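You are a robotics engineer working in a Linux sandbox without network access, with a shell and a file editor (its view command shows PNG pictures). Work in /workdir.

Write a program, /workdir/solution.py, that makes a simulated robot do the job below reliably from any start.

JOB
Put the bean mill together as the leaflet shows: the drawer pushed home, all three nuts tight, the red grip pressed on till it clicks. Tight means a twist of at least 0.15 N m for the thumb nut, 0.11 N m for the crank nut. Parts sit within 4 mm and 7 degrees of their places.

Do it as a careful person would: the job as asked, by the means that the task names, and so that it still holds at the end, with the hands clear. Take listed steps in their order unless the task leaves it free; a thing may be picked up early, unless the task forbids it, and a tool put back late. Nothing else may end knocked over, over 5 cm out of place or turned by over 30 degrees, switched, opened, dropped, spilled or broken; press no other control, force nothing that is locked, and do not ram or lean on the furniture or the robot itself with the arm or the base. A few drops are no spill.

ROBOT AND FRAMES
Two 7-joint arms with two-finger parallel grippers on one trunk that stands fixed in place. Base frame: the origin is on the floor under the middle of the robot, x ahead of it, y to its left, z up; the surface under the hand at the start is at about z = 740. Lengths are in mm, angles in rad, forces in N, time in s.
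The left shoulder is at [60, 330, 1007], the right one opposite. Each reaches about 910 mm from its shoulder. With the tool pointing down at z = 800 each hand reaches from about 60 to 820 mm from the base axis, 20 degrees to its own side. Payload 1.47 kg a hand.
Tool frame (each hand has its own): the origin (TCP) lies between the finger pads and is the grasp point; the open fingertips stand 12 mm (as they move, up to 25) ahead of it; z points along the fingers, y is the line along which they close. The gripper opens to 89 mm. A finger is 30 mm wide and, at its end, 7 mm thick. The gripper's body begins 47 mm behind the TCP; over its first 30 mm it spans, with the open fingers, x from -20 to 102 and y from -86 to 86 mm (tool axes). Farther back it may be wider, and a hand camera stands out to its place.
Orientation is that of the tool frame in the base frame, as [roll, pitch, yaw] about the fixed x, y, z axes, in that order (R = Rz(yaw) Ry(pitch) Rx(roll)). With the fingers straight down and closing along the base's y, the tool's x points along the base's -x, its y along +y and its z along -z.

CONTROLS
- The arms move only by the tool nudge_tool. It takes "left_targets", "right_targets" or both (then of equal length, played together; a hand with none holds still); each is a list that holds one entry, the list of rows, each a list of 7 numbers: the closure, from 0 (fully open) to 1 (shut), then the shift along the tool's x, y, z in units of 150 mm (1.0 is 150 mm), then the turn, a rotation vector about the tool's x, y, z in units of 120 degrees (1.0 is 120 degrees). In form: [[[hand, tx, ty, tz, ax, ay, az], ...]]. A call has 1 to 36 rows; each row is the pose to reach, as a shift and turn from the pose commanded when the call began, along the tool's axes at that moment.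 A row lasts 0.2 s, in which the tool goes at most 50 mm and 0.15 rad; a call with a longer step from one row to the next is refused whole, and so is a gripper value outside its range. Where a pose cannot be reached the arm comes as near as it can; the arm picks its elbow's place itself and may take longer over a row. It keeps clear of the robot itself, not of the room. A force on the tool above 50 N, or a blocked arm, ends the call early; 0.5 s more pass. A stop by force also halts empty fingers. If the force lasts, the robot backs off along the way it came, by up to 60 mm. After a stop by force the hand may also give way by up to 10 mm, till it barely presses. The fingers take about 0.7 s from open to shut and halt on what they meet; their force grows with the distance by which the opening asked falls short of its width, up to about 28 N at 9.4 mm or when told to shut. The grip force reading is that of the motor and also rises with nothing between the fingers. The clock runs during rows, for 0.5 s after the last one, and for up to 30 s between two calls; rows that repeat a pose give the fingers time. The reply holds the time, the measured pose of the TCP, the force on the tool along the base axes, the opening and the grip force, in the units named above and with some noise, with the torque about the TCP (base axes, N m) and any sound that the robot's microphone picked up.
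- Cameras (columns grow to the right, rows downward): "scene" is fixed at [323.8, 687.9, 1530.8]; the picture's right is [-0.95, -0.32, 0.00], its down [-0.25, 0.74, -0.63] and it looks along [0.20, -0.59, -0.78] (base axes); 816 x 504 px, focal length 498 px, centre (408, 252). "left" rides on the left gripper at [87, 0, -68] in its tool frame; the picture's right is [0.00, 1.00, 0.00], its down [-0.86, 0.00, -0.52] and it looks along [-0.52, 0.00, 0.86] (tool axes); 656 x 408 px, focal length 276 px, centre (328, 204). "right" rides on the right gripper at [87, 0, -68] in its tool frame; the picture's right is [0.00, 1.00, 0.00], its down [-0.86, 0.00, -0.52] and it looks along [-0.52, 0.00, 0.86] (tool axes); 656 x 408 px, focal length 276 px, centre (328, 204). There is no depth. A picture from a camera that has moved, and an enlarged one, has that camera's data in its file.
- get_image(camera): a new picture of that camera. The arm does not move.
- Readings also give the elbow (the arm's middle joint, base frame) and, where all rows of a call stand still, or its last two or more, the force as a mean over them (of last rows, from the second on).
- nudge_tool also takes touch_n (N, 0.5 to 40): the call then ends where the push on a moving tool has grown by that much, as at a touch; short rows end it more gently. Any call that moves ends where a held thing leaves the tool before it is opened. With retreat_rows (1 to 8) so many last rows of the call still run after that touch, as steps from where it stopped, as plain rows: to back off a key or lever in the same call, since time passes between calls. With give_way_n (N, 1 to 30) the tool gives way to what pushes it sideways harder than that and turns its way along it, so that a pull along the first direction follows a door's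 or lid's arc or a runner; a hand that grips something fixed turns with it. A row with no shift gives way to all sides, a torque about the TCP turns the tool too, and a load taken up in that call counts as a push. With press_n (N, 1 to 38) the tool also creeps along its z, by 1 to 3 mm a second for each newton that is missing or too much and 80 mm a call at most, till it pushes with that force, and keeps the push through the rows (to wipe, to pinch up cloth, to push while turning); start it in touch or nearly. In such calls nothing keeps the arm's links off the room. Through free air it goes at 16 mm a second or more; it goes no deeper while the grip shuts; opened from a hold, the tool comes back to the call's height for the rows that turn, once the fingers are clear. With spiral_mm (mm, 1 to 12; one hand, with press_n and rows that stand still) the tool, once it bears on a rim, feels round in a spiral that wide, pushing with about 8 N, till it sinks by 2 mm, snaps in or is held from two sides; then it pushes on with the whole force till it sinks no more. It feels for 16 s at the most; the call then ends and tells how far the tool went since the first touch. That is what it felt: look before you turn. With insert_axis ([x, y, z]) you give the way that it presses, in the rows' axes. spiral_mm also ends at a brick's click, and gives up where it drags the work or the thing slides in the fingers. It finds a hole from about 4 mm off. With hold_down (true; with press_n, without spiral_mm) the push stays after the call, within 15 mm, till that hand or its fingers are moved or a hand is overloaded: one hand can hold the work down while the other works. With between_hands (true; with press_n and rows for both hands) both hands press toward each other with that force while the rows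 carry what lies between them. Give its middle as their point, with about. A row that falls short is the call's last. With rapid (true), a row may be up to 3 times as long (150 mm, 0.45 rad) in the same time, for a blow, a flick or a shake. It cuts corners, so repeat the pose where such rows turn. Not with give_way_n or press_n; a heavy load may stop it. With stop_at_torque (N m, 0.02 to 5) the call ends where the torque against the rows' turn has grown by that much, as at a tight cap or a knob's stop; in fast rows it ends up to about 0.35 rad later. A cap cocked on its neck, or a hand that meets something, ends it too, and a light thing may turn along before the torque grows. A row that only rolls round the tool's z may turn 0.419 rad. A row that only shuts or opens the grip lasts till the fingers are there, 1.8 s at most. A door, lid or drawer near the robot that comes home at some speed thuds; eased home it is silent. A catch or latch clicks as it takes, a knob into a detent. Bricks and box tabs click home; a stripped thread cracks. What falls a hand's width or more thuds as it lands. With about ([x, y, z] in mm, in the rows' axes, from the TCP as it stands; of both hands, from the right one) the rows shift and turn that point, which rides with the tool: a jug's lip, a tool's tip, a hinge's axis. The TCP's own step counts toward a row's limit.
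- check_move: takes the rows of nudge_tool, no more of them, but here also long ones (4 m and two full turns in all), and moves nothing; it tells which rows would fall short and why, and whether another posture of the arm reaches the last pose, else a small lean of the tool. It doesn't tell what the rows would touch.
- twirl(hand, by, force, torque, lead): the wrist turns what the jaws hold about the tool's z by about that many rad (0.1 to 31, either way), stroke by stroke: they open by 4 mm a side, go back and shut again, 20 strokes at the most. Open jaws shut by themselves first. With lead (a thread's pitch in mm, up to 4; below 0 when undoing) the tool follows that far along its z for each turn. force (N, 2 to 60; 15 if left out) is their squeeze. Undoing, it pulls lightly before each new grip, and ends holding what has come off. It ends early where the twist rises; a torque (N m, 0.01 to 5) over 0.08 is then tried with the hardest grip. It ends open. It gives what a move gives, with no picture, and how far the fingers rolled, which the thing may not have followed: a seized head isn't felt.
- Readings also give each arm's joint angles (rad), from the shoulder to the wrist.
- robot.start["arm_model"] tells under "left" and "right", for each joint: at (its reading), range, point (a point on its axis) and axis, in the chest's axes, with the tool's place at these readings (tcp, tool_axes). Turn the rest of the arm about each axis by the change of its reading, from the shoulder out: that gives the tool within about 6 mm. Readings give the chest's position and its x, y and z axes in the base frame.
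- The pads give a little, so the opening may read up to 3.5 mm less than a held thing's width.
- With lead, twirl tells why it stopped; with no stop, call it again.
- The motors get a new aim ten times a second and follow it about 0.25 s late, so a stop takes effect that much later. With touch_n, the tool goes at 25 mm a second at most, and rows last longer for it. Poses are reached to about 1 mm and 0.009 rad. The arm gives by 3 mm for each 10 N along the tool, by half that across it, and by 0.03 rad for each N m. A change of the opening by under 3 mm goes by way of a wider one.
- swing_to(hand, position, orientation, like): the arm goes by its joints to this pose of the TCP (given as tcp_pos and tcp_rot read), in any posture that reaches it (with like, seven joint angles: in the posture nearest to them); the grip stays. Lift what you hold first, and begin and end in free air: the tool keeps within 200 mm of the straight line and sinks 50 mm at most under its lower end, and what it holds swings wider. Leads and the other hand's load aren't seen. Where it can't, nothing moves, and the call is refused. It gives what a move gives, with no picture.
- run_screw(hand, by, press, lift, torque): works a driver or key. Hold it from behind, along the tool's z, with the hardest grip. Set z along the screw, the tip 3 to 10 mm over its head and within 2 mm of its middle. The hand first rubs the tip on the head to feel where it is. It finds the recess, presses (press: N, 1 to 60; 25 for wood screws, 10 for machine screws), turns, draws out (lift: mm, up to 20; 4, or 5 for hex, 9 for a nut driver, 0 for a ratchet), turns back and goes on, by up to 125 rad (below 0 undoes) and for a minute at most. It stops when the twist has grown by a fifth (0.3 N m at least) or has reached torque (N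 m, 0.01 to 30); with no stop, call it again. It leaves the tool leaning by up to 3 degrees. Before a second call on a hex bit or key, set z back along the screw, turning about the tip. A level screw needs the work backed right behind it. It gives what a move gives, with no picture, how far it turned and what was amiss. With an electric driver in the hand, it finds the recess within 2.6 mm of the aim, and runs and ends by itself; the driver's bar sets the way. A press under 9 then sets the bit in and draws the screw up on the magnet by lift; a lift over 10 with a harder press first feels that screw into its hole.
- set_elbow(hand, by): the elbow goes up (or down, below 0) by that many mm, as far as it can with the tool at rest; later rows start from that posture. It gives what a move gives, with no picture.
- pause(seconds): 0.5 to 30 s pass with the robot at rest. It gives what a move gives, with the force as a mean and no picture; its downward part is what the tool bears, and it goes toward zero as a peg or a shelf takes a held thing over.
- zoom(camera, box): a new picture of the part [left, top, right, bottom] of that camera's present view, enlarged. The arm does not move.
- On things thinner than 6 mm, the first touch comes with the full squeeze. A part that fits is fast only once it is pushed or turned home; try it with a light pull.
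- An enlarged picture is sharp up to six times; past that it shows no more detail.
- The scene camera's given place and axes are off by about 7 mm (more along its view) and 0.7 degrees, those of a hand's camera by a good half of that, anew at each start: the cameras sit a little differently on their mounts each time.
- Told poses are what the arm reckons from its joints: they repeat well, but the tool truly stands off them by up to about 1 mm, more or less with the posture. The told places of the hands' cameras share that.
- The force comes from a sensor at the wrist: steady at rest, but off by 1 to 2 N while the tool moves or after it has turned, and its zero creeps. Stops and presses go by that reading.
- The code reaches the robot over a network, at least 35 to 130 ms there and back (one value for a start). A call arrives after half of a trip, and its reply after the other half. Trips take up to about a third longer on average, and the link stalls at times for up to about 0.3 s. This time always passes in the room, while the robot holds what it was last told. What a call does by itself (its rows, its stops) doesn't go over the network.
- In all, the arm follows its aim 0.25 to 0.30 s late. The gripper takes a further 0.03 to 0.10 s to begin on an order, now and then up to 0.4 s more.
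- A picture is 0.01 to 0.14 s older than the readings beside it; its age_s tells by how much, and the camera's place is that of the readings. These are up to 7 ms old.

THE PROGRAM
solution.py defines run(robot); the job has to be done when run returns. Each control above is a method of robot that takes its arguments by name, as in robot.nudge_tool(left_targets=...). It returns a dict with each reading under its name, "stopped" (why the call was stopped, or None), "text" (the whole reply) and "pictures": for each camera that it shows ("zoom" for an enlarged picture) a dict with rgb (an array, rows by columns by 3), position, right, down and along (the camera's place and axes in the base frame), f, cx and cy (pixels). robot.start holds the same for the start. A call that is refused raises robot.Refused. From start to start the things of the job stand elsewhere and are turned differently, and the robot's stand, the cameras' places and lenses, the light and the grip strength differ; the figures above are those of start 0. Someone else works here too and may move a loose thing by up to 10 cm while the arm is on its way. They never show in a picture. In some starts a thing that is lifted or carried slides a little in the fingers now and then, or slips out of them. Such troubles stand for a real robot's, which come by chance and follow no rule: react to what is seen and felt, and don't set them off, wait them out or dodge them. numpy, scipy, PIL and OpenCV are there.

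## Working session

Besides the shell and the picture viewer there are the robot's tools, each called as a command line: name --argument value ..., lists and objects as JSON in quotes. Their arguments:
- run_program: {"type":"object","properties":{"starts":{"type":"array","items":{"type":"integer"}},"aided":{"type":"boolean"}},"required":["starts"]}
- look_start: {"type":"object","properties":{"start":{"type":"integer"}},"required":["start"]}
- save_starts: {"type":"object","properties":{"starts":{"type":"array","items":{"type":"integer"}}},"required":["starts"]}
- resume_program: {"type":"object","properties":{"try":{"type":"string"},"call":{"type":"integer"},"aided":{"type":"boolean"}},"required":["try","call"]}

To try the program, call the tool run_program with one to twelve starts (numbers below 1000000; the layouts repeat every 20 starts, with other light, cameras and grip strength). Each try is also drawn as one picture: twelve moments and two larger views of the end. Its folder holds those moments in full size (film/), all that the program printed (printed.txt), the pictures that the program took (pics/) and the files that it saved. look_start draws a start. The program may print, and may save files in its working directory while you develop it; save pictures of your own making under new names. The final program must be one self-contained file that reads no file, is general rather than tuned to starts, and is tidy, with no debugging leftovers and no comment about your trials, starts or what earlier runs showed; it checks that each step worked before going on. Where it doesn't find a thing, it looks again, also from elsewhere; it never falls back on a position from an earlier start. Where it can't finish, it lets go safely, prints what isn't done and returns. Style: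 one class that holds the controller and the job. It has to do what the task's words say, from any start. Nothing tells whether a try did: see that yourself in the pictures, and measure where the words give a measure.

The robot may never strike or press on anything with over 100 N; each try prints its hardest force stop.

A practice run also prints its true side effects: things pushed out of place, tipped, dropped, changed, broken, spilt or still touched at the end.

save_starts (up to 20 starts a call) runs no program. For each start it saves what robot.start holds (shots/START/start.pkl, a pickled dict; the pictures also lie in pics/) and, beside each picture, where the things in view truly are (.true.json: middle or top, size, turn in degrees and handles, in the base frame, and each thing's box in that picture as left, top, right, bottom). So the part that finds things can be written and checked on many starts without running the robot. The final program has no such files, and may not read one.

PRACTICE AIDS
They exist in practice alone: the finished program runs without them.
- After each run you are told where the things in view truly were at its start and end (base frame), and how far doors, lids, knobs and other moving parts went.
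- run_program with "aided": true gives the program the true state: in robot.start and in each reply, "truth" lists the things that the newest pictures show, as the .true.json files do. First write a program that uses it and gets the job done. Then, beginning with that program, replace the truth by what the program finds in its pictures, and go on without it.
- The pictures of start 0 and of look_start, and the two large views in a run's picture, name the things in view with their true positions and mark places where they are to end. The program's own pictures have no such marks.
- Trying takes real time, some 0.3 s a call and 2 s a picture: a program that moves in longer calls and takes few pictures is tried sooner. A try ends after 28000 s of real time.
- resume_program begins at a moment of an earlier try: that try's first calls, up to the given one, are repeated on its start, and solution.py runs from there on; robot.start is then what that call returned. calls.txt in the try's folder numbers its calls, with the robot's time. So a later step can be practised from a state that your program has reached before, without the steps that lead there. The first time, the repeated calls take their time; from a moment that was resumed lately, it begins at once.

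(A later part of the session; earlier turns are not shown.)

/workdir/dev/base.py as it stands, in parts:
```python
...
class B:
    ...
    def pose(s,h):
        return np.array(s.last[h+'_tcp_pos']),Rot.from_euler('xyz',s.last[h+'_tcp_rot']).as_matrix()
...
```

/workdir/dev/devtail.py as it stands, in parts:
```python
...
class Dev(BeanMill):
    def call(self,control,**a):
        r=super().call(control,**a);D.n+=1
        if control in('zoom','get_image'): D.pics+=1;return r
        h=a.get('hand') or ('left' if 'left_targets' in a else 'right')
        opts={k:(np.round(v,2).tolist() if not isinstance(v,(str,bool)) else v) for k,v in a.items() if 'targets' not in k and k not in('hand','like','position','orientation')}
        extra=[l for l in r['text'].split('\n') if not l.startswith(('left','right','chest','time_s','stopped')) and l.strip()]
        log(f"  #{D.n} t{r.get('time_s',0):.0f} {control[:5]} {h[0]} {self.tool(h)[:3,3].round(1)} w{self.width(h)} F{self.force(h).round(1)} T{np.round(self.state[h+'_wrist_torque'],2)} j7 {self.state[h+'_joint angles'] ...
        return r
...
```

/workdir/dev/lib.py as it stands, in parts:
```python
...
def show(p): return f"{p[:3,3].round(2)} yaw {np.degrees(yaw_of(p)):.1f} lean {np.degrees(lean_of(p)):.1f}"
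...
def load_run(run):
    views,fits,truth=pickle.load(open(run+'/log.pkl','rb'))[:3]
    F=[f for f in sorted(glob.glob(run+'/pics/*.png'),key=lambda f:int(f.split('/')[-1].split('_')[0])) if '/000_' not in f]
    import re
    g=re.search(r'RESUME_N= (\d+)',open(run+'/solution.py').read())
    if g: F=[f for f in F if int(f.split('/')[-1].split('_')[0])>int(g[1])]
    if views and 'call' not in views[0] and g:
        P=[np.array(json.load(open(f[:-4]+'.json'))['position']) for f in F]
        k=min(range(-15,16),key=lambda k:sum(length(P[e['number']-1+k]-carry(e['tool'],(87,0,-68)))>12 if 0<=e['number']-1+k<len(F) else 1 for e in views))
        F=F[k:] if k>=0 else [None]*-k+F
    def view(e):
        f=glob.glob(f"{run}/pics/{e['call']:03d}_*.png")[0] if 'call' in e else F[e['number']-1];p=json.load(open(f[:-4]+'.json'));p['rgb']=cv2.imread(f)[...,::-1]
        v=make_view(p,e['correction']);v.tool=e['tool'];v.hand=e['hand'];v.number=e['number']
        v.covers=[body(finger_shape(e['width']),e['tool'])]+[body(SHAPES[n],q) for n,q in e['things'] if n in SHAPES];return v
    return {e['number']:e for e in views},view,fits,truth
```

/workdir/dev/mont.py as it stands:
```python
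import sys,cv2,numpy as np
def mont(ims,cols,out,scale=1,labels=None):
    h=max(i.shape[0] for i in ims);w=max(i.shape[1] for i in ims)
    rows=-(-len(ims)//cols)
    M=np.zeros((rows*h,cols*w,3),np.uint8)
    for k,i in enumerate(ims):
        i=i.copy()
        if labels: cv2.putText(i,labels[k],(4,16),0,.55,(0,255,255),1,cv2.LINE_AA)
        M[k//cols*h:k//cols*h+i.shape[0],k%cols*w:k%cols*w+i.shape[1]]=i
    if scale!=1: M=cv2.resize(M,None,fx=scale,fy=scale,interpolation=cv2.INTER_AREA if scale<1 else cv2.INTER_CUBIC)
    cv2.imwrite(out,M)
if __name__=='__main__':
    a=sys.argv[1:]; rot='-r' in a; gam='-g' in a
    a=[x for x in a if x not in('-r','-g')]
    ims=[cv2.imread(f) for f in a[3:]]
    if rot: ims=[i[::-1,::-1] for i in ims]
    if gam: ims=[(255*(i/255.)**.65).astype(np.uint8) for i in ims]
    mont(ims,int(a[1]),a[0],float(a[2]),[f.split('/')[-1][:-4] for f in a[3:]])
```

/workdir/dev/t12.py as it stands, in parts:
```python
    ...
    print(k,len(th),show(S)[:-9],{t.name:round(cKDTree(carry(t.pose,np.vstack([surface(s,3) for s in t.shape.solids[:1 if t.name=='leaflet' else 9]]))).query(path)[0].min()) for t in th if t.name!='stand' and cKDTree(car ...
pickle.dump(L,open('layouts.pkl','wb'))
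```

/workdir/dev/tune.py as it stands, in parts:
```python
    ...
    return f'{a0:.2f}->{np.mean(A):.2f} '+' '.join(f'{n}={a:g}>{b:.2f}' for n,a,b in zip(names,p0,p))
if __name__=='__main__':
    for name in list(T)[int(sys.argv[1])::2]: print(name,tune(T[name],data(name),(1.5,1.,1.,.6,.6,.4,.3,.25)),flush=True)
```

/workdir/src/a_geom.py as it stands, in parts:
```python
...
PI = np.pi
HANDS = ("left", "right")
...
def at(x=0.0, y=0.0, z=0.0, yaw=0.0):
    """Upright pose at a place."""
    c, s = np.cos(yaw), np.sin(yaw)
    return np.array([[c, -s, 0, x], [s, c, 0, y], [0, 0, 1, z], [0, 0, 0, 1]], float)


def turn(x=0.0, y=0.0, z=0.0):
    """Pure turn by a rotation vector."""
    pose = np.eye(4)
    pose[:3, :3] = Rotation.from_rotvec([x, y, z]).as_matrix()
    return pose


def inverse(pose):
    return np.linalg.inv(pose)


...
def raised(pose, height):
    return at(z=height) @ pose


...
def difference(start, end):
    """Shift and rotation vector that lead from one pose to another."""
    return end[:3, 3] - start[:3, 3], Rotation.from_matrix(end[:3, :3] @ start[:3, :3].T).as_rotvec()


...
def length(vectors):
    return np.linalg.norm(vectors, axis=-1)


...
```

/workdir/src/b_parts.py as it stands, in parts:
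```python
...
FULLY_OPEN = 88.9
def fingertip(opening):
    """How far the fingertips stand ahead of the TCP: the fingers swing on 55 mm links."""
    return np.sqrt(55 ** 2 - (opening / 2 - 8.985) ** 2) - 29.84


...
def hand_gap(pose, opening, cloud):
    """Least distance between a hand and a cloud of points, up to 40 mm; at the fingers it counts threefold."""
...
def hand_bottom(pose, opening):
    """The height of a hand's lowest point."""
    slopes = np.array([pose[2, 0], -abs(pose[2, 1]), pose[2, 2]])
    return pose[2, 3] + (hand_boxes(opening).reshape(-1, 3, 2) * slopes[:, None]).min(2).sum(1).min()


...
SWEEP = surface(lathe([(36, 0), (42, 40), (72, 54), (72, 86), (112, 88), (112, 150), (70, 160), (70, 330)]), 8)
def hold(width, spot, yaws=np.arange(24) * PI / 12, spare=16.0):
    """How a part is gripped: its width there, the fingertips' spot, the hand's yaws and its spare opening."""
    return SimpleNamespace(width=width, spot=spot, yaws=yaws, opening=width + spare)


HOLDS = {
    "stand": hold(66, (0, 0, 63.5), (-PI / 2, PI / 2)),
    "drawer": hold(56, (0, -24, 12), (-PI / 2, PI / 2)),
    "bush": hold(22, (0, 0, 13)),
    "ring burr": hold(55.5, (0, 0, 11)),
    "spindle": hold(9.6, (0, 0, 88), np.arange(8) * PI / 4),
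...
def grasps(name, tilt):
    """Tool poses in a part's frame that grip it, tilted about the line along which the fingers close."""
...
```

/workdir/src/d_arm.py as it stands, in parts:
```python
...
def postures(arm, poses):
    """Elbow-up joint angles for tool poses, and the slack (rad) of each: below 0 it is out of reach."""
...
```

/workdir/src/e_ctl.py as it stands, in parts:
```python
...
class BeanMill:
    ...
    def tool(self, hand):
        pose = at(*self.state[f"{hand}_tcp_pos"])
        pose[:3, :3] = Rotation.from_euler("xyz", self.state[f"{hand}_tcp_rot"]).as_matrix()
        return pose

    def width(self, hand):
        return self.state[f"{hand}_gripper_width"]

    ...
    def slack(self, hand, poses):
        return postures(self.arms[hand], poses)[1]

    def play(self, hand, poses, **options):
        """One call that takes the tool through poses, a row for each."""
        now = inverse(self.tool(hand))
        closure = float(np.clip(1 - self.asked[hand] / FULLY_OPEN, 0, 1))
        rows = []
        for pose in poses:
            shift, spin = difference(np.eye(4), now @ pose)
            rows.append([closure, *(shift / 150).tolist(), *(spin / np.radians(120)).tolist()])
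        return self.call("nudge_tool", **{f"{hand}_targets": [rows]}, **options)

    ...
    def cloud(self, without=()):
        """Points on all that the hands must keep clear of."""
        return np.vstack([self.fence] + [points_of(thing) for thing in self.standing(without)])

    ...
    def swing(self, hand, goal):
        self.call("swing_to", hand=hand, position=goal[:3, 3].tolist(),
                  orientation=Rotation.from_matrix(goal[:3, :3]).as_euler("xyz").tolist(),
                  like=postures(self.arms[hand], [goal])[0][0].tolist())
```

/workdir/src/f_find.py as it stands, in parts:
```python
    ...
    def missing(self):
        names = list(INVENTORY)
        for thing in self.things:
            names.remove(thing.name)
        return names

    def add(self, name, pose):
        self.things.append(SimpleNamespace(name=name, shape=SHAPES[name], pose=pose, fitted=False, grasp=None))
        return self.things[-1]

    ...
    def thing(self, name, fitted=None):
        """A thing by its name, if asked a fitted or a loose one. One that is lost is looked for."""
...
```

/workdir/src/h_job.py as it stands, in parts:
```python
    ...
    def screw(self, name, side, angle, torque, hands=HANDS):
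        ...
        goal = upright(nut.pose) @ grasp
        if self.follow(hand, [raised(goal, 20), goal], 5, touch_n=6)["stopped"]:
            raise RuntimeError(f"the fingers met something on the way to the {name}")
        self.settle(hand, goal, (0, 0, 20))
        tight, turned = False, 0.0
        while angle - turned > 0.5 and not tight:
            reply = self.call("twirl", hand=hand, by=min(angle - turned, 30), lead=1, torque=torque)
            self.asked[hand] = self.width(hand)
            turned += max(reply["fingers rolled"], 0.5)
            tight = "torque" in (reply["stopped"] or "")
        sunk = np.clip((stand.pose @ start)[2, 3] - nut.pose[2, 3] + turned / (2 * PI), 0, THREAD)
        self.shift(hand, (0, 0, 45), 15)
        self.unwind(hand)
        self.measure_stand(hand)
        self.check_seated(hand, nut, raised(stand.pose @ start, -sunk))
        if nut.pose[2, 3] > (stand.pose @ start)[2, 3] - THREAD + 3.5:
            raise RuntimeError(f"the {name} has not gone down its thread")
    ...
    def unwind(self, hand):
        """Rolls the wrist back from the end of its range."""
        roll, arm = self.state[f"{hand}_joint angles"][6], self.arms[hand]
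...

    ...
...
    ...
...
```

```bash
        back = (np.clip(roll, -1.5, 1.5) - roll) * np.sign(arm.axes[6] @ arm.tool[:3, 2])
        self.play(hand, [self.tool(hand) @ at(yaw=back * k / 6) for k in range(1, 7)])

    def run_down_thumb_nut(self, side):
        """Stops just short of the bridge, which would tip if one nut alone bore on it."""
        start = self.thing("stand").pose @ at(yaw=side) @ SEATS["thumb nut"].pose
        sunk = start[2, 3] - self.nut_at(start).pose[2, 3]
        self.screw("thumb nut", side, 2 * PI * (THREAD - 0.5 - (sunk if sunk > 2.5 else 0)), THUMB_NUT_TORQUE)

    def tighten_thumb_nut(self, side):
        if not self.screw("thumb nut", side, 60, THUMB_NUT_TORQUE)[1]:
            raise RuntimeError("the thumb nut does not come tight")

    def measure_crank(self, views, step=None):
        crank = self.thing("crank")
        turns = np.arange(0, 2 * PI, step) if step else np.linspace(-0.06, 0.06, 7)
        if not self.refit(crank, views, (1, 1, 0.5, 0, 0, 0.03), 2, [crank.pose @ at(yaw=angle) for angle in turns], 0.15):
            raise RuntimeError("the crank is not seen")

    def tighten_crank_nut(self):
        """The crank turns with its nut, so the other hand's shut fingers stand in its way."""
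        stand, crank = self.thing("stand"), self.thing("crank")
        nut = self.nut_at(stand.pose @ SEATS["crank nut"].pose)
        cloud = np.vstack([self.cloud(), carry(stand.pose @ at(z=188), SWEEP)])
        stops = [stand.pose @ at(yaw=side) @ at(70, 0, 178, yaw) @ DOWN @ turn(y=tilt) @ at(z=-20)
                 for side in np.arange(12) * PI / 6 for lean in (0.9, 1.2) for slant in (-0.6, 0, 0.6)
                 for yaw, tilt in ((slant, lean), (slant + PI, -lean))]
        options = []
        for hand, helper in (HANDS, HANDS[::-1]):
            away = unit(self.arms[helper].points[0] - self.arms[hand].points[0])
            cost, _, stop = self.easiest([helper], [stop for stop in stops if stop[:3, 2] @ away < -0.45], 4, cloud)
            options.append((cost + self.twirl_grasp(nut, [hand])[0], hand, helper, stop))
        cost, hand, helper, stop = min(options, key=lambda option: option[0])
        if cost == np.inf:
            raise RuntimeError("the crank can't be held while its nut is turned")
        self.make_room_for(helper)
        self.asked[helper] = 4
        self.travel(helper, stop)
        _, tight = self.screw("crank nut", 0, 70, CRANK_NUT_TORQUE, [hand])
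        self.make_room_for(helper)
        self.follow(helper, [self.tool(helper) @ at(z=-30), raised(self.tool(helper) @ at(z=-30), 70)], 15)
        if not tight:
            raise RuntimeError("the crank nut does not come tight")
        self.make_room_for(hand)
        self.asked[hand] = FULLY_OPEN
        self.travel(hand, raised(self.twirl_grasp(nut, [hand])[2], 60))
        crank.pose = upright(crank.pose)
        self.measure_crank([self.look(hand, carry(crank.pose, arc(90, 10)))], 0.015)

    # -------------------------------------------------------------------------------- the grip

    def press_grip(self, hand):
        """Turns the crank by its grip till it lies along the bridge, and presses the grip on."""
        stand, crank, grip = self.thing("stand"), self.thing("crank"), self.held[hand]
        swing = wrapped(yaw_of(stand.pose) - yaw_of(crank.pose))
        pins = [carry(crank.pose @ at(yaw=angle), (CRANK_ARM, 0, 0)) for angle in np.linspace(0, swing, 2 + int(abs(swing) * 14))]
        self.carry_to(hand, [nudged(grip.pose, pin - pins[0] + (0, 0, 1)) for pin in pins])
        crank.pose = crank.pose @ at(yaw=swing)
        for force in (10, 16, 22, 28):
            self.play(hand, [self.tool(hand)] * 10, press_n=force)
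            if "click" in self.sounds:
                break
        self.play(hand, [self.tool(hand)] * 10, press_n=1)
        fast = self.shift(hand, (0, 0, 5), 0.5, touch_n=3)["stopped"]
        self.shift(hand, (0, 0, -8), 1, touch_n=5)
        if not fast and "click" not in self.sounds:
            raise RuntimeError("the grip does not click on")

    def put_on_grip(self):
        self.sounds = ""
        self.stack("grip", yaw_of(self.thing("crank").pose) - yaw_of(self.thing("stand").pose))

    # --------------------------------------------------------------------------------- the job

    def steps(self):
        stacked = ("bush", "ring burr", "spindle", "cone burr", "auger", "hopper", "bridge")
        return [
            ("unfold the arms", self.unfold),
            ("find the parts", self.take_stock),
            ("clear the drawer's way", self.clear_drawer_way),
            ("put in the drawer", self.put_in_drawer),
            ("push the drawer home", self.push_drawer_home),
            *((f"put on the {name}", self.stack, name) for name in stacked),
            ("put on the first thumb nut", self.stack, "thumb nut", PI),
            ("put on the second thumb nut", self.stack, "thumb nut", 0),
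            ("run the first thumb nut down", self.run_down_thumb_nut, PI),
            ("tighten the second thumb nut", self.tighten_thumb_nut, 0),
            ("tighten the first thumb nut", self.tighten_thumb_nut, PI),
            ("put on the crank", self.stack, "crank"),
            ("put on the crank nut", self.stack, "crank nut"),
            ("tighten the crank nut", self.tighten_crank_nut),
            ("press on the grip", self.put_on_grip),
        ]

    def recover(self):
        """Gets the hands free after a mishap, and sees what has changed where it happened."""
        hand = min(HANDS, key=lambda side: self.tool(side)[2, 3])
        place = self.tool(hand)[:2, 3]
        for side in sorted(HANDS, key=lambda side: -self.tool(side)[2, 3]):
            if not self.held[side] and self.asked[side] == 0:
                self.open_to(side, min(self.width(side) + 10, FULLY_OPEN), 2)
            self.follow(side, [self.clear_above(side, raised(self.tool(side), 10))], 10)
        if not self.held[hand]:
            self.look_around(place)

    def persist(self, action, *arguments):
        """Tries a step several times; tells whether it worked."""
        for attempt in range(5):
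            try:
                if attempt:
                    self.recover()
                action(*arguments)
                return True
            except RuntimeError as trouble:
                self.report(f"Trouble: {trouble}.")
        return False

    def report(self, text):
        print(text)

    def withdraw(self):
        for hand in HANDS:
            load = self.held[hand]
            if load:
                self.set_aside(load, load.pose[:2, 3])
        for hand in HANDS:
            self.make_room_for(hand)

    def assemble(self):
        steps = self.steps()
        while steps and self.persist(*steps[0][1:]):
            steps.pop(0)
        self.persist(self.withdraw)
        self.report("Not done: " + "; ".join(step[0] for step in steps) if steps else "The bean mill is assembled.")
E
cat > src/z_run.py <<'E'


def run(robot):
    BeanMill(robot).assemble()
E
python3 - <<'E'
s=open('/workdir/src/b_parts.py').read()
s=s.replace('''THREAD = 6.2
''','''THREAD = 6.2
THUMB_NUT_TORQUE = 0.25
CRANK_NUT_TORQUE = 0.18

# Offsets (ahead, aside, twist) at which a part that catches is tried again.
FEELERS = ((0, 0, 0), (0, 0, 0), (1.2, 0, 0), (-1.2, 0, 0), (0, 0, 1), (0, 0, -1), (0, 1.2, 0), (0, -1.2, 0),
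           (2.4, 0, 0), (-2.4, 0, 0), (0, 0, 2), (0, 0, -2))''')
open('/workdir/src/b_parts.py','w').write(s)
s=open('/workdir/src/e_ctl.py').read()
a=s.index('    def travel(');b=s.index('    # ------',a)
s=s[:a]+'''    def headroom(self, hand, poses):
        """By how much some tool poses must be raised for the hand and its load to clear everything."""
        load, cloud, lift = self.held[hand], self.cloud(), 0
        tree, opening = cKDTree(cloud), max(self.width(hand), self.asked[hand])

        def tight(pose):
            points = carry(pose @ load.grasp, load.shape.cloud) if load else pose[None, :3, 3]
            return min(hand_gap(pose, opening, cloud), tree.query(points, distance_upper_bound=20)[0].min()) < 16

        for pose in poses:
            while tight(raised(pose, lift)) and pose[2, 3] + lift < self.table + 420:
                lift += 8
        return lift

    def clear_above(self, hand, pose):
        return raised(pose, self.headroom(hand, [pose]))

    def travel(self, hand, goal):
        """Goes up as far as needed, across, and down to a pose."""
        start = self.tool(hand)
        far = length(goal[:2, 3] - start[:2, 3]) > 100
        top = max(start[2, 3], goal[2, 3], self.table + 130 * far)
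        way = self.crossing(hand, raised(start, top - start[2, 3]), raised(goal, top - goal[2, 3]))
        lift = self.headroom(hand, way + way)
        reply = self.follow(hand, [raised(pose, lift) for pose in way] + [goal], 32 if self.held[hand] else 45)
        if reply["stopped"] or length(self.tool(hand)[:3, 3] - goal[:3, 3]) > 5:
            raise RuntimeError(f"the {hand} hand did not get where it was sent")

'''+s[b:]
open('/workdir/src/e_ctl.py','w').write(s)
s=open('/workdir/dev/lib.py').read()
s=s.replace("v.covers=[(finger_shape(e['width']),e['tool'])]+[(SHAPES[n],q) for","v.covers=[body(finger_shape(e['width']),e['tool'])]+[body(SHAPES[n],q) for")
open('/workdir/dev/lib.py','w').write(s)
E
./build.sh; cat dev/t4.py | head -12
```

```text
1556 solution.py
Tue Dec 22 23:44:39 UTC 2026
from lib import *
exec(open('devtail.py').read())
class R: pass
for s in range(20):
    T={}
    for f in glob.glob(f'../shots/{s}/pics/*.true.json'):
        t=json.load(open(f))
        for x in (t if isinstance(t,list) else t['things']): T[(x['name'],tuple(x['centre']))]=x
    T=list(T.values());st=[x for x in T if x['name']=='mill stand'][0]
    L=[x for x in T if x['name']=='mill leaflet']
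    if not L: T.append(dict(name='mill leaflet',centre=[st['centre'][0]+285,st['centre'][1]],yaw=-90))
    r=R();r.start=pickle.load(open(f'../shots/{s}/start.pkl','rb'));m=BeanMill(r);m.things=things_from_truth(T)
```

```bash
cd /workdir/dev && cat > dry.py <<'E'
from lib import *
import traceback
class Dry(BeanMill):
    notes=None
    def call(self,control,**a):
        r=dict(stopped=None,text='click')
        if control=='swing_to': h=a['hand'];r[h+'_tcp_pos']=a['position'];r[h+'_tcp_rot']=a['orientation']
        if control=='twirl':
            r['fingers rolled']=a['by'];r['stopped']='torque' if a['by']>=30 and 'tighten' in self.now else None
            g=cKDTree(self.cloud([t for t in self.things if t.fitted or t.name=='stand'])).query(SWEEP+self.tool(a['hand'])[:3,3]-(0,0,25))[0].min()
            if g<25: self.notes.append(f'SWEEP{g:.0f}')
        if control=='nudge_tool':
            h='left' if 'left_targets' in a else 'right';rows=np.array(a[h+'_targets'][0]);T=self.tool(h)
            P=[T@at(*w[1:4]*150)@turn(*w[4:]*np.radians(120)) for w in rows]
            for p,q in zip([T]+P,P):
                d,s=difference(p,q);assert length(d)<=50 and (length(s)<=.15 or length(np.cross(s,p[:3,2]))<1e-3),(d,s)
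            assert 1<=len(rows)<=36
            r[h+'_tcp_pos']=P[-1][:3,3];r[h+'_tcp_rot']=Rotation.from_matrix(P[-1][:3,:3]).as_euler('xyz')
            w=FULLY_OPEN*(1-rows[-1,0]);r[h+'_gripper_width']=w if w>0 else HOLDS[self.target].width
            J,sl=postures(self.arms[h],P);r[h+'_joint angles']=J[-1];self.t+=.2*len(rows)+.6
            if self.now!='unfold the arms':
                if sl.min()<-.12: self.notes.append(f'[{self.now[-10:]} slack{sl.min():.2f}]')
                c=self.cloud([t for t in self.things if t.name==self.target]);g=min(hand_gap(p,r[h+'_gripper_width'],c) for p in P[::2]+P[-1:])
                if g<3: self.notes.append(f'[{self.now[-10:]} gap{g:.0f}]')
        self.state.update(r);self.sounds+=r['text']
        for hand,load in self.held.items():
            if load: load.pose=self.tool(hand)@load.grasp
        return r
    def take_hold(self,h,p,g):
        self.target=p.name;self.notes.append(f'{p.name[:7]}:{h[0]}'+(f'{np.arccos(-g[2,2]):.2f}' if g[2,2]>-.99 else ''));super().take_hold(h,p,g)
    def set_aside(self,p,*a): q=p.pose;super().set_aside(p,*a);self.notes.append(f'ASIDE{length(p.pose[:2,3]-q[:2,3]):.0f}')
    def look(self,*a): return None
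    def refit(self,*a,**k): return True
    def calibrate(self,h): return True
    def recognise(self,v):
        for n,p in self.layout:
            if n in self.missing(): self.add(n,p)
        S=self.thing('stand').pose
        if 'leaflet' in self.missing(): self.add('leaflet',at(S[0,3]+270,S[1,3],740,-PI/2))
    def persist(self,action,*a):
        self.now=[s[0] for s in self.steps() if s[1:]==(action,*a)][0] if action!=self.withdraw else 'withdraw'
        try: action(*a)
        except RuntimeError as e: self.notes.append(f'<<FAIL {e}>>');return False
        return True
    def report(self,t): pass
if __name__=='__main__':
  L=pickle.load(open('layouts.pkl','rb'))
  for s in eval(sys.argv[1]):
    r=SimpleNamespace(start=pickle.load(open(f'../shots/{s}/start.pkl','rb')));m=Dry(r);m.layout=L[s];m.notes=[];m.t=0;m.target='';t0=time.time()
    try: m.assemble()
    except Exception: m.notes.append(traceback.format_exc()[-700:])
    N=[n for k,n in enumerate(m.notes) if not k or n!=m.notes[k-1]]
    print(s,f'{m.t:.0f}s cpu{time.time()-t0:.0f}',' '.join(N),flush=True)
E
export OMP_NUM_THREADS=1; (python3 dry.py 'range(10)' > /tmp/a.txt 2>&1 & python3 dry.py 'range(10,20)' > /tmp/b.txt 2>&1; wait); cat /tmp/a.txt /tmp/b.txt | cut -c1-900 | head -50
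```

```text
0 474s cpu16 thumb n:l ASIDE141 drawer:l bush:r [n the bush gap0] ring bu:l [ ring burr slack-1.00] [ ring burr gap0] spindle:r [he spindle slack-1.00] cone bu:l0.50 [ cone burr slack-1.00] auger:l [ the auger slack-0.30] [ the auger slack-0.29] hopper:l0.55 bridge:l thumb n:l crank:l crank n:l grip:r
1 468s cpu16 crank n:l ASIDE45 drawer:l bush:l [n the bush gap0] ring bu:l [ ring burr gap0] spindle:r cone bu:l0.50 [ cone burr slack-1.00] auger:l hopper:l0.55 bridge:l0.55 thumb n:l [ thumb nut slack-0.27] thumb n:l crank:r crank n:l [ crank nut slack-1.00] grip:r
2 478s cpu14 bridge:r ASIDE72 drawer:l bush:r [n the bush gap0] ring bu:l [ ring burr gap0] spindle:r cone bu:l0.50 auger:l0.40 hopper:l0.55 bridge:l thumb n:l crank:l crank n:l grip:l [n the grip gap0]
3 464s cpu16 bridge:l ASIDE108 drawer:l bush:l [n the bush gap0] ring bu:l [ ring burr gap0] spindle:r [he spindle slack-1.00] cone bu:l0.50 [ cone burr slack-1.00] auger:l hopper:l0.55 bridge:l thumb n:l crank:r crank n:r0.25 [ crank nut slack-0.28] grip:r
4 469s cpu17 drawer:l bush:l [n the bush gap0] ring bu:l [ ring burr gap0] spindle:l cone bu:l0.50 auger:l0.50 [ the auger slack-0.30] hopper:l0.55 bridge:l thumb n:r crank:r crank n:l grip:r [n the grip gap0]
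5 511s cpu19 auger:l ASIDE206 drawer:l bush:l [n the bush gap0] ring bu:l [ ring burr gap0] spindle:r cone bu:r0.50 auger:l0.40 [ the auger slack-0.30] hopper:l0.55 [the hopper slack-1.00] bridge:r thumb n:r crank:r crank n:r0.25 [ crank nut gap2] grip:r
6 530s cpu19 bush:r ASIDE28 ring bu:l ASIDE45 stand:l drawer:l bush:l [n the bush gap0] ring bu:l [ ring burr gap0] spindle:r cone bu:l0.50 auger:l0.40 hopper:l0.55 bridge:r thumb n:r [b nut down slack-1.00] crank:r crank n:r [ crank nut slack-0.30] grip:r [n the grip gap0] [n the grip slack-0.13] [withdraw slack-1.00]
7 479s cpu15 drawer:l0.25 bush:l [n the bush gap0] ring bu:l [ ring burr gap0] spindle:r cone bu:l0.50 auger:l0.50 hopper:l0.55 bridge:l thumb n:l thumb n:r crank:r crank n:r grip:l [n the grip gap0]
8 405s cpu15 grip:l ASIDE80 stand:l drawer:l0.50 [the drawer gap1] ASIDE35 drawer:l bush:r [n the bush gap0] ring bu:l [ ring burr gap0] spindle:r cone bu:l0.50 auger:l0.50 hopper:l0.55 [the hopper slack-1.00] bridge:r thumb n:r <<FAIL the crank can't be moved to a free place>>
9 236s cpu11 drawer:r bush:r [n the bush gap0] ring bu:l [ ring burr gap0] spindle:l cone bu:l0.50 auger:l0.50 hopper:l0.50 <<FAIL the bridge can't be moved to a free place>>
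10 451s cpu16 drawer:l bush:l [n the bush gap0] ring bu:l [ ring burr gap0] spindle:r cone bu:l0.40 auger:l0.50 hopper:l0.55 [the hopper slack-1.00] bridge:l thumb n:l thumb n:r crank:l [ the crank slack-0.13] crank n:r [ crank nut slack-0.16] grip:l
11 498s cpu16 bridge:l ASIDE45 drawer:l bush:r [n the bush gap0] ring bu:l [ ring burr slack-0.18] [ ring burr gap0] spindle:r cone bu:l0.40 [ cone burr slack-0.18] auger:l0.40 hopper:l0.55 bridge:l thumb n:r crank:r crank n:r [ crank nut slack-1.00] grip:r
12 471s cpu14 drawer:l bush:r [n the bush gap0] ring bu:r [ ring burr gap0] spindle:r cone bu:l0.50 auger:l0.50 hopper:l0.55 bridge:r thumb n:r crank:r crank n:r grip:r
13 514s cpu19 crank n:r ASIDE108 drawer:l bush:r [n the bush gap0] ring bu:l [ ring burr gap0] spindle:r cone bu:r0.50 auger:l0.50 hopper:l0.55 bridge:r thumb n:r crank:r crank n:r grip:r0.25 [n the grip slack-0.29] [n the grip gap0]
14 517s cpu18 bridge:r ASIDE184 drawer:r bush:r [n the bush gap0] ring bu:l [ ring burr gap0] spindle:r cone bu:l0.50 auger:l0.50 hopper:l0.55 bridge:r thumb n:r thumb n:r0.50 crank:r crank n:l grip:r
15 484s cpu17 bridge:l ASIDE344 drawer:l bush:l [n the bush gap0] ring bu:l [ ring burr gap0] spindle:l cone bu:l0.50 auger:l0.40 [ the auger slack-0.30] hopper:l0.55 bridge:l [the bridge slack-1.00] thumb n:l thumb n:r crank:r crank n:l [ crank nut slack-1.00] grip:r
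16 480s cpu16 ring bu:l ASIDE63 drawer:l bush:r ASIDE187 bush:l [n the bush gap0] ring bu:l [ ring burr gap0] spindle:l cone bu:l0.55 auger:l0.50 hopper:l0.55 bridge:l thumb n:l thumb n:l0.25 crank:l crank n:l grip:l
17 485s cpu13 drawer:l bush:r [n the bush gap0] ring bu:l [ ring burr gap0] spindle:r cone bu:l0.40 auger:l0.40 hopper:l0.55 bridge:l thumb n:r [b nut down slack-1.00] crank:r0.25 crank n:r grip:r [n the grip gap0] [withdraw slack-1.00]
18 96s cpu7 cone bu:l ASIDE60 drawer:l <<FAIL the bush can't be moved to a free place>>
19 466s cpu12 drawer:l bush:l [n the bush gap0] ring bu:l [ ring burr gap0] spindle:l cone bu:l0.50 auger:l0.40 hopper:l0.55 bridge:l thumb n:r0.25 thumb n:r crank:r [ the crank slack-1.00] crank n:l [ crank nut slack-1.00] [ crank nut slack-0.30] grip:r [n the grip slack-1.00]
```

```bash
cd /workdir/dev && sed -i "s/self.notes.append(f'\[{self.now\[-10:\]} slack{sl.min():.2f}\]')/self.notes.append(f'\\\\n [{self.now[-10:]} {h[0]} {sys._getframe(3).f_code.co_name}<{sys._getframe(4).f_code.co_name} slack{sl.min():.2f} n{(sl<-.12).sum()} k{sl.argmin()}\/{len(P)} {P[sl.argmin()][:3,3].round()} z{P[sl.argmin()][:2,2].round(1)} {J[sl.argmin()].round(1)}]')/; s/if g<3: self/if g<3 and 'touch_n' not in a and len(rows)>2 and sys._getframe(4).f_code.co_name!='let_go': self/" dry.py && python3 dry.py '(0,1,5,6,15,19)' | grep '^ \[' | cut -d']' -f1-4; python3 - <<'E'
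from dry import *
L=pickle.load(open('layouts.pkl','rb'))
for s,n in((8,'crank'),(9,'bridge'),(18,'bush')):
    r=SimpleNamespace(start=pickle.load(open(f'../shots/{s}/start.pkl','rb')));m=Dry(r);m.layout=L[s];m.recognise(0);p=m.thing(n);print(s,show(p.pose),[(t.name,t.pose[:2,3].round()) for t in m.things if t.name in('spindle','leaflet')],m.arms['left'].points[0])
    for h in HANDS:
        for t in(-.8,-.5,0,.55,.8):
            P=p.pose@grasps(n,t);J,sl=postures(m.arms[h],P);sl2=m.slack(h,raised(P,100));g=np.array([hand_gap(q,HOLDS[n].opening,m.cloud([p])) for q in P]);k=(np.minimum(sl,sl2)+np.minimum(g,4)).argmax()
            print(' ',h[0],t,sl[k].round(2),sl2[k].round(2),g[k].round(),round(hand_bottom(P[k],HOLDS[n].opening)-740,1),J[k].round(1))
print(m.arms['left'].limits.T,m.arms['left'].points)
E
```

```text
 [ ring burr r travel<make_room_for slack-1.00 n3 k4/26 [ 567.   99. 1080.] z[-0. -0.] [ 0.7  1.   0.   0.2 -0.   1.9  0.1]
 [he spindle r travel<take_hold slack-1.00 n1 k17/21 [ 642.  -44. 1080.] z[-0. -0.] [ 0.5  0.9  0.   0.4 -0.   1.8 -0.3]
 [ cone burr r travel<make_room_for slack-1.00 n3 k2/24 [ 567.   99. 1080.] z[-0. -0.] [ 0.7  1.   0.   0.2 -0.   1.9  0.1]
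 [ the auger l travel<take_hold slack-0.30 n7 k8/18 [ 643.   73. 1008.] z[-0.1  0.1] [ 0.4  1.   0.   0.4 -0.1  1.9 -0.2]
 [ the auger l travel<aim slack-0.29 n1 k5/13 [ 681.   63. 1009.] z[-0.  0.] [ 0.4  1.   0.   0.4 -0.   1.7  0.1]
 [ cone burr r travel<make_room_for slack-1.00 n3 k2/24 [ 549.  119. 1080.] z[ 0. -0.] [0.7 1.  0.  0.2 0.  1.9 0.1]
 [ thumb nut l travel<take_hold slack-0.27 n1 k9/15 [682.  49. 991.] z[-0.  0.] [ 0.4  1.   0.   0.4 -0.   1.7 -0.3]
 [ crank nut r travel<make_room_for slack-1.00 n1 k2/23 [ 553.   89. 1080.] z[ 0. -0.] [ 0.7  0.9  0.   0.4  0.   1.8 -0.8]
 [ the auger r travel<make_room_for slack-0.30 n1 k1/17 [ 507.  -51. 1080.] z[-0.3 -0.4] [ 0.7  0.9  0.   0.4 -0.2  2.3 -0.2]
 [the hopper l take_hold<take_hold slack-1.00 n1 k0/5 [598. 293. 829.] z[ 0.5 -0.1] [ 0.   0.3  0.   2.4 -0.1 -0.1  0.2]
 [b nut down r travel<make_room_for slack-1.00 n3 k1/25 [ 542.  140. 1039.] z[-0. -0.] [0.8 0.9 0.  0.4 0.  1.8 0.1]
 [ crank nut r travel<tighten_crank_nut slack-0.30 n5 k10/27 [537.  48. 990.] z[-0.4 -0. ] [0.6 1.  0.  0.4 0.2 2.  0.9]
 [n the grip r shift<let_go slack-0.13 n1 k2/3 [541. 150. 993.] z[-0. -0.] [0.8 0.9 0.  0.6 0.  1.6 0.1]
 [withdraw r travel<make_room_for slack-1.00 n3 k0/24 [ 541.  150. 1036.] z[-0. -0.] [0.8 1.  0.  0.3 0.  1.8 0.1]
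 [ the auger l travel<take_hold slack-0.30 n1 k0/5 [ 640.  138. 1008.] z[-0.3 -0.2] [ 0.2  1.   0.   0.4  0.3  2.  -2.1]
 [ the auger l travel<aim slack-0.30 n1 k5/26 [ 640.  138. 1010.] z[-0.3 -0.2] [ 0.2  1.   0.   0.4  0.3  2.  -2.1]
 [the bridge l travel<take_hold slack-1.00 n1 k16/22 [ 587.  -86. 1031.] z[-0.  0.] [ 0.7  1.   0.   0.4 -0.   1.8 -1. ]
 [ crank nut r travel<make_room_for slack-1.00 n1 k2/24 [ 532.  121. 1080.] z[-0.  0.] [0.8 0.8 0.  0.5 0.  1.8 2.5]
 [ the crank r travel<take_hold slack-1.00 n3 k16/24 [ 663.  -85. 1080.] z[-0. -0.] [ 0.4  0.9  0.   0.4 -0.   1.8 -0.9]
 [ crank nut r travel<make_room_for slack-1.00 n1 k2/23 [ 567.   72. 1080.] z[0. 0.] [ 0.7  0.9  0.   0.4 -0.   1.8 -0.8]
 [ crank nut l travel<take_hold slack-1.00 n4 k21/29 [ 518. -144. 1080.] z[-0.  0.] [ 0.8  1.   0.   0.2 -0.   1.9  0. ]
 [ crank nut l travel<aim slack-0.30 n1 k5/18 [ 526. -172.  991.] z[0. 0.] [ 0.8  1.   0.   0.4 -0.   1.7 -0. ]
 [n the grip r travel<take_hold slack-1.00 n4 k14/22 [ 723. -292. 1080.] z[-0. -0.] [ 0.1  1.   0.   0.2 -0.   1.9  0.1]
 [n the grip r travel<aim slack-1.00 n2 k5/19 [ 750. -281.  996.] z[-0. -0.] [ 0.1  1.   0.   0.4 -0.   1.7  0.1]
8 [ 663.7 -199.8  740. ] yaw -26.0 lean 0.0 [('spindle', array([557., -74.])), ('leaflet', array([727.,  50.]))] [  59.77  329.72 1007.3 ]
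  l -0.8 -1.0 -1.0 11.0 -3.8 [0.7 1.4 0.  0.3 0.1 1.8 0.4]
  l -0.5 -1.0 -1.0 6.0 1.8 [0.7 1.4 0.  0.3 0.1 1.6 0.4]
  l 0 -1.0 -1.0 0.0 1.8 [ 0.7  1.4  0.   0.3 -0.   1.2 -2.7]
  l 0.55 -1.0 -1.0 6.0 1.8 [ 0.7  1.4  0.   0.3  0.1  1.6 -2.7]
  l 0.8 -1.0 -1.0 11.0 1.7 [ 0.7  1.4  0.   0.3  0.1  1.8 -2.7]
  r -0.8 -1.0 -1.0 11.0 -3.8 [0.  1.5 0.  0.3 0.4 2.  0.7]
  r -0.5 -1.0 -1.0 6.0 1.8 [0.1 1.5 0.  0.2 0.3 1.9 0.7]
  r 0 0.73 0.67 0.0 1.8 [0.2 0.8 0.  1.4 0.  0.9 0.9]
  r 0.55 -1.0 -1.0 6.0 1.8 [ 0.1  1.4  0.   0.3  0.3  1.8 -2.4]
  r 0.8 -1.0 -1.0 11.0 1.7 [ 0.   1.5  0.   0.3  0.4  2.  -2.4]
9 [307. 114. 740.] yaw -105.0 lean 0.0 [('spindle', array([433., -58.])), ('leaflet', array([678.,  84.]))] [  60.07  329.92 1007.  ]
  l -0.8 0.75 0.77 0.0 -3.8 [ 1.1  0.4  0.   2.3 -0.6  1.2 -0.1]
  l -0.5 0.54 0.59 0.0 2.3 [ 0.9  0.2  0.   2.5 -0.5  0.9 -0.5]
  l 0 0.25 0.32 0.0 2.9 [ 0.7 -0.   0.   2.8  0.   0.4  1.9]
  l 0.55 0.05 0.13 0.0 2.3 [ 0.5 -0.   0.   2.8  1.2  0.6 -2.6]
  l 0.8 -0.4 -0.06 1.0 2.1 [ 1.1  0.4  0.   2.3 -0.6  1.2  3. ]
  r -0.8 0.27 0.61 0.0 -3.8 [1.  0.3 0.  2.4 2.6 0.4 0.5]
  r -0.5 0.75 0.67 0.0 2.3 [ 1.1  0.8  0.   1.4 -0.1  1.4  0.1]
  r 0 0.92 0.97 0.0 2.9 [ 1.1  0.4  0.   2.1 -0.   0.6 -0. ]
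  r 0.55 0.73 0.54 0.0 2.3 [ 1.2  0.4  0.   2.3  1.9  0.1 -1.9]
  r 0.8 -0.04 0.18 1.0 2.1 [ 1.   0.3  0.   2.4  2.6  0.4 -2.6]
18 [739. -63. 740.] yaw 138.0 lean 0.0 [('spindle', array([698., -56.])), ('leaflet', array([877.,  93.]))] [  60.07  330.22 1006.9 ]
  l -0.8 0.62 0.74 0.0 1.2 [ 0.5  1.   0.   1.3 -1.3  0.2 -1.4]
  l -0.5 0.34 0.33 0.0 9.5 [ 0.6  1.1  0.   1.  -0.5  0.7 -1.9]
  l 0 -1.0 -1.0 0.0 13.9 [ 0.5  1.4  0.   0.4 -0.   1.3  0. ]
  l 0.55 0.59 0.6 0.0 9.0 [ 0.5  1.   0.   1.3 -0.1  0.3  0.4]
  l 0.8 0.74 0.84 0.0 7.2 [ 0.6  1.   0.   1.4  0.7 -0.2 -0.4]
  r -0.8 0.86 0.98 0.0 1.2 [ 0.3  0.8  0.   1.6 -1.7  0.2 -1. ]
  r -0.5 0.73 0.68 0.0 9.5 [ 0.4  0.9  0.   1.4 -0.6  0.5 -1.8]
  r 0 -0.3 -1.0 0.0 13.9 [ 0.4  1.4  0.   0.4 -0.   1.4  1.3]
  r 0.55 0.92 0.93 0.0 9.0 [ 0.4  0.8  0.   1.6 -0.2  0.1  0.5]
  r 0.8 0.86 0.95 0.0 7.2 [ 0.4  0.8  0.   1.6  1.5  0.3 -1.7]
[[-3.05 -2.02 -3.05 -0.05 -3.05 -1.66 -3.05]
 [ 3.05  2.06  3.05  3.16  3.05  3.11  3.05]] [[  60.07  330.22 1006.9 ]
 [  60.07  330.22 1006.9 ]
 [ -34.86  401.69 1274.7 ]
 [  10.75  385.6  1295.2 ]
 [ 336.1   253.43 1298.5 ]
 [ 336.1   253.43 1298.5 ]
 [ 405.81  223.16 1201.5 ]]
```

```bash
cd /workdir/dev && python3 - <<'E'
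from dry import *
L=pickle.load(open('layouts.pkl','rb'))
HOLDS['crank']=hold(7.8,(78,0,8));HOLDS['bridge']=hold(21.6,(0,0,15))
for s,n in((8,'crank'),(9,'bridge'),(18,'bush')):
    r=SimpleNamespace(start=pickle.load(open(f'../shots/{s}/start.pkl','rb')));m=Dry(r);m.layout=L[s];m.recognise(0);p=m.thing(n);out=[];c=m.cloud([p]);c=c[length(c-p.pose[:3,3])<400]
    for h in HANDS:
      for side in (0,-.15,.15,-.3,.3) if s==18 else (0,):
        for t in(-.8,-.5,-.25,0,.25,.4,.55,.8,1.):
          for spare in(8,16):
            tip=at(z=fingertip(22)-5);P=p.pose@grasps(n,t)@tip@turn(x=side)@inverse(tip);sl=np.minimum(m.slack(h,P),m.slack(h,raised(P,80)));g=np.array([hand_gap(q,HOLDS[n].width+spare,c) if a>0 else 0 for q,a in zip(P,sl)])
            if g.max()>2: out.append((round(g.max()),h[0],side,t,spare,int(g.argmax())))
    print(s,sorted(out)[::-1][:22 if s==18 else 5])
print([(t.name,show(t.pose)) for t in m.things if length(t.pose[:2,3]-p.pose[:2,3])<120])
E
```

```text
8 [(40, 'r', 0, 1.0, 16, 16), (40, 'r', 0, 1.0, 8, 16), (40, 'r', 0, 0.8, 16, 17), (40, 'r', 0, 0.8, 8, 16), (40, 'r', 0, -0.5, 16, 5)]
9 [(40, 'r', 0, 0.55, 16, 17), (40, 'r', 0, 0.55, 8, 17), (40, 'r', 0, 0.4, 16, 18), (40, 'r', 0, 0.4, 8, 17), (40, 'r', 0, 0.25, 16, 18)]
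18 []
[('bush', '[739. -63. 740.] yaw 138.0 lean 0.0'), ('spindle', '[698. -56. 744.] yaw -91.0 lean 0.0'), ('auger', '[734.  22. 740.] yaw 121.0 lean 0.0'), ('block', '[696.1 -57.3 740. ] yaw -91.1 lean 0.0')]
```

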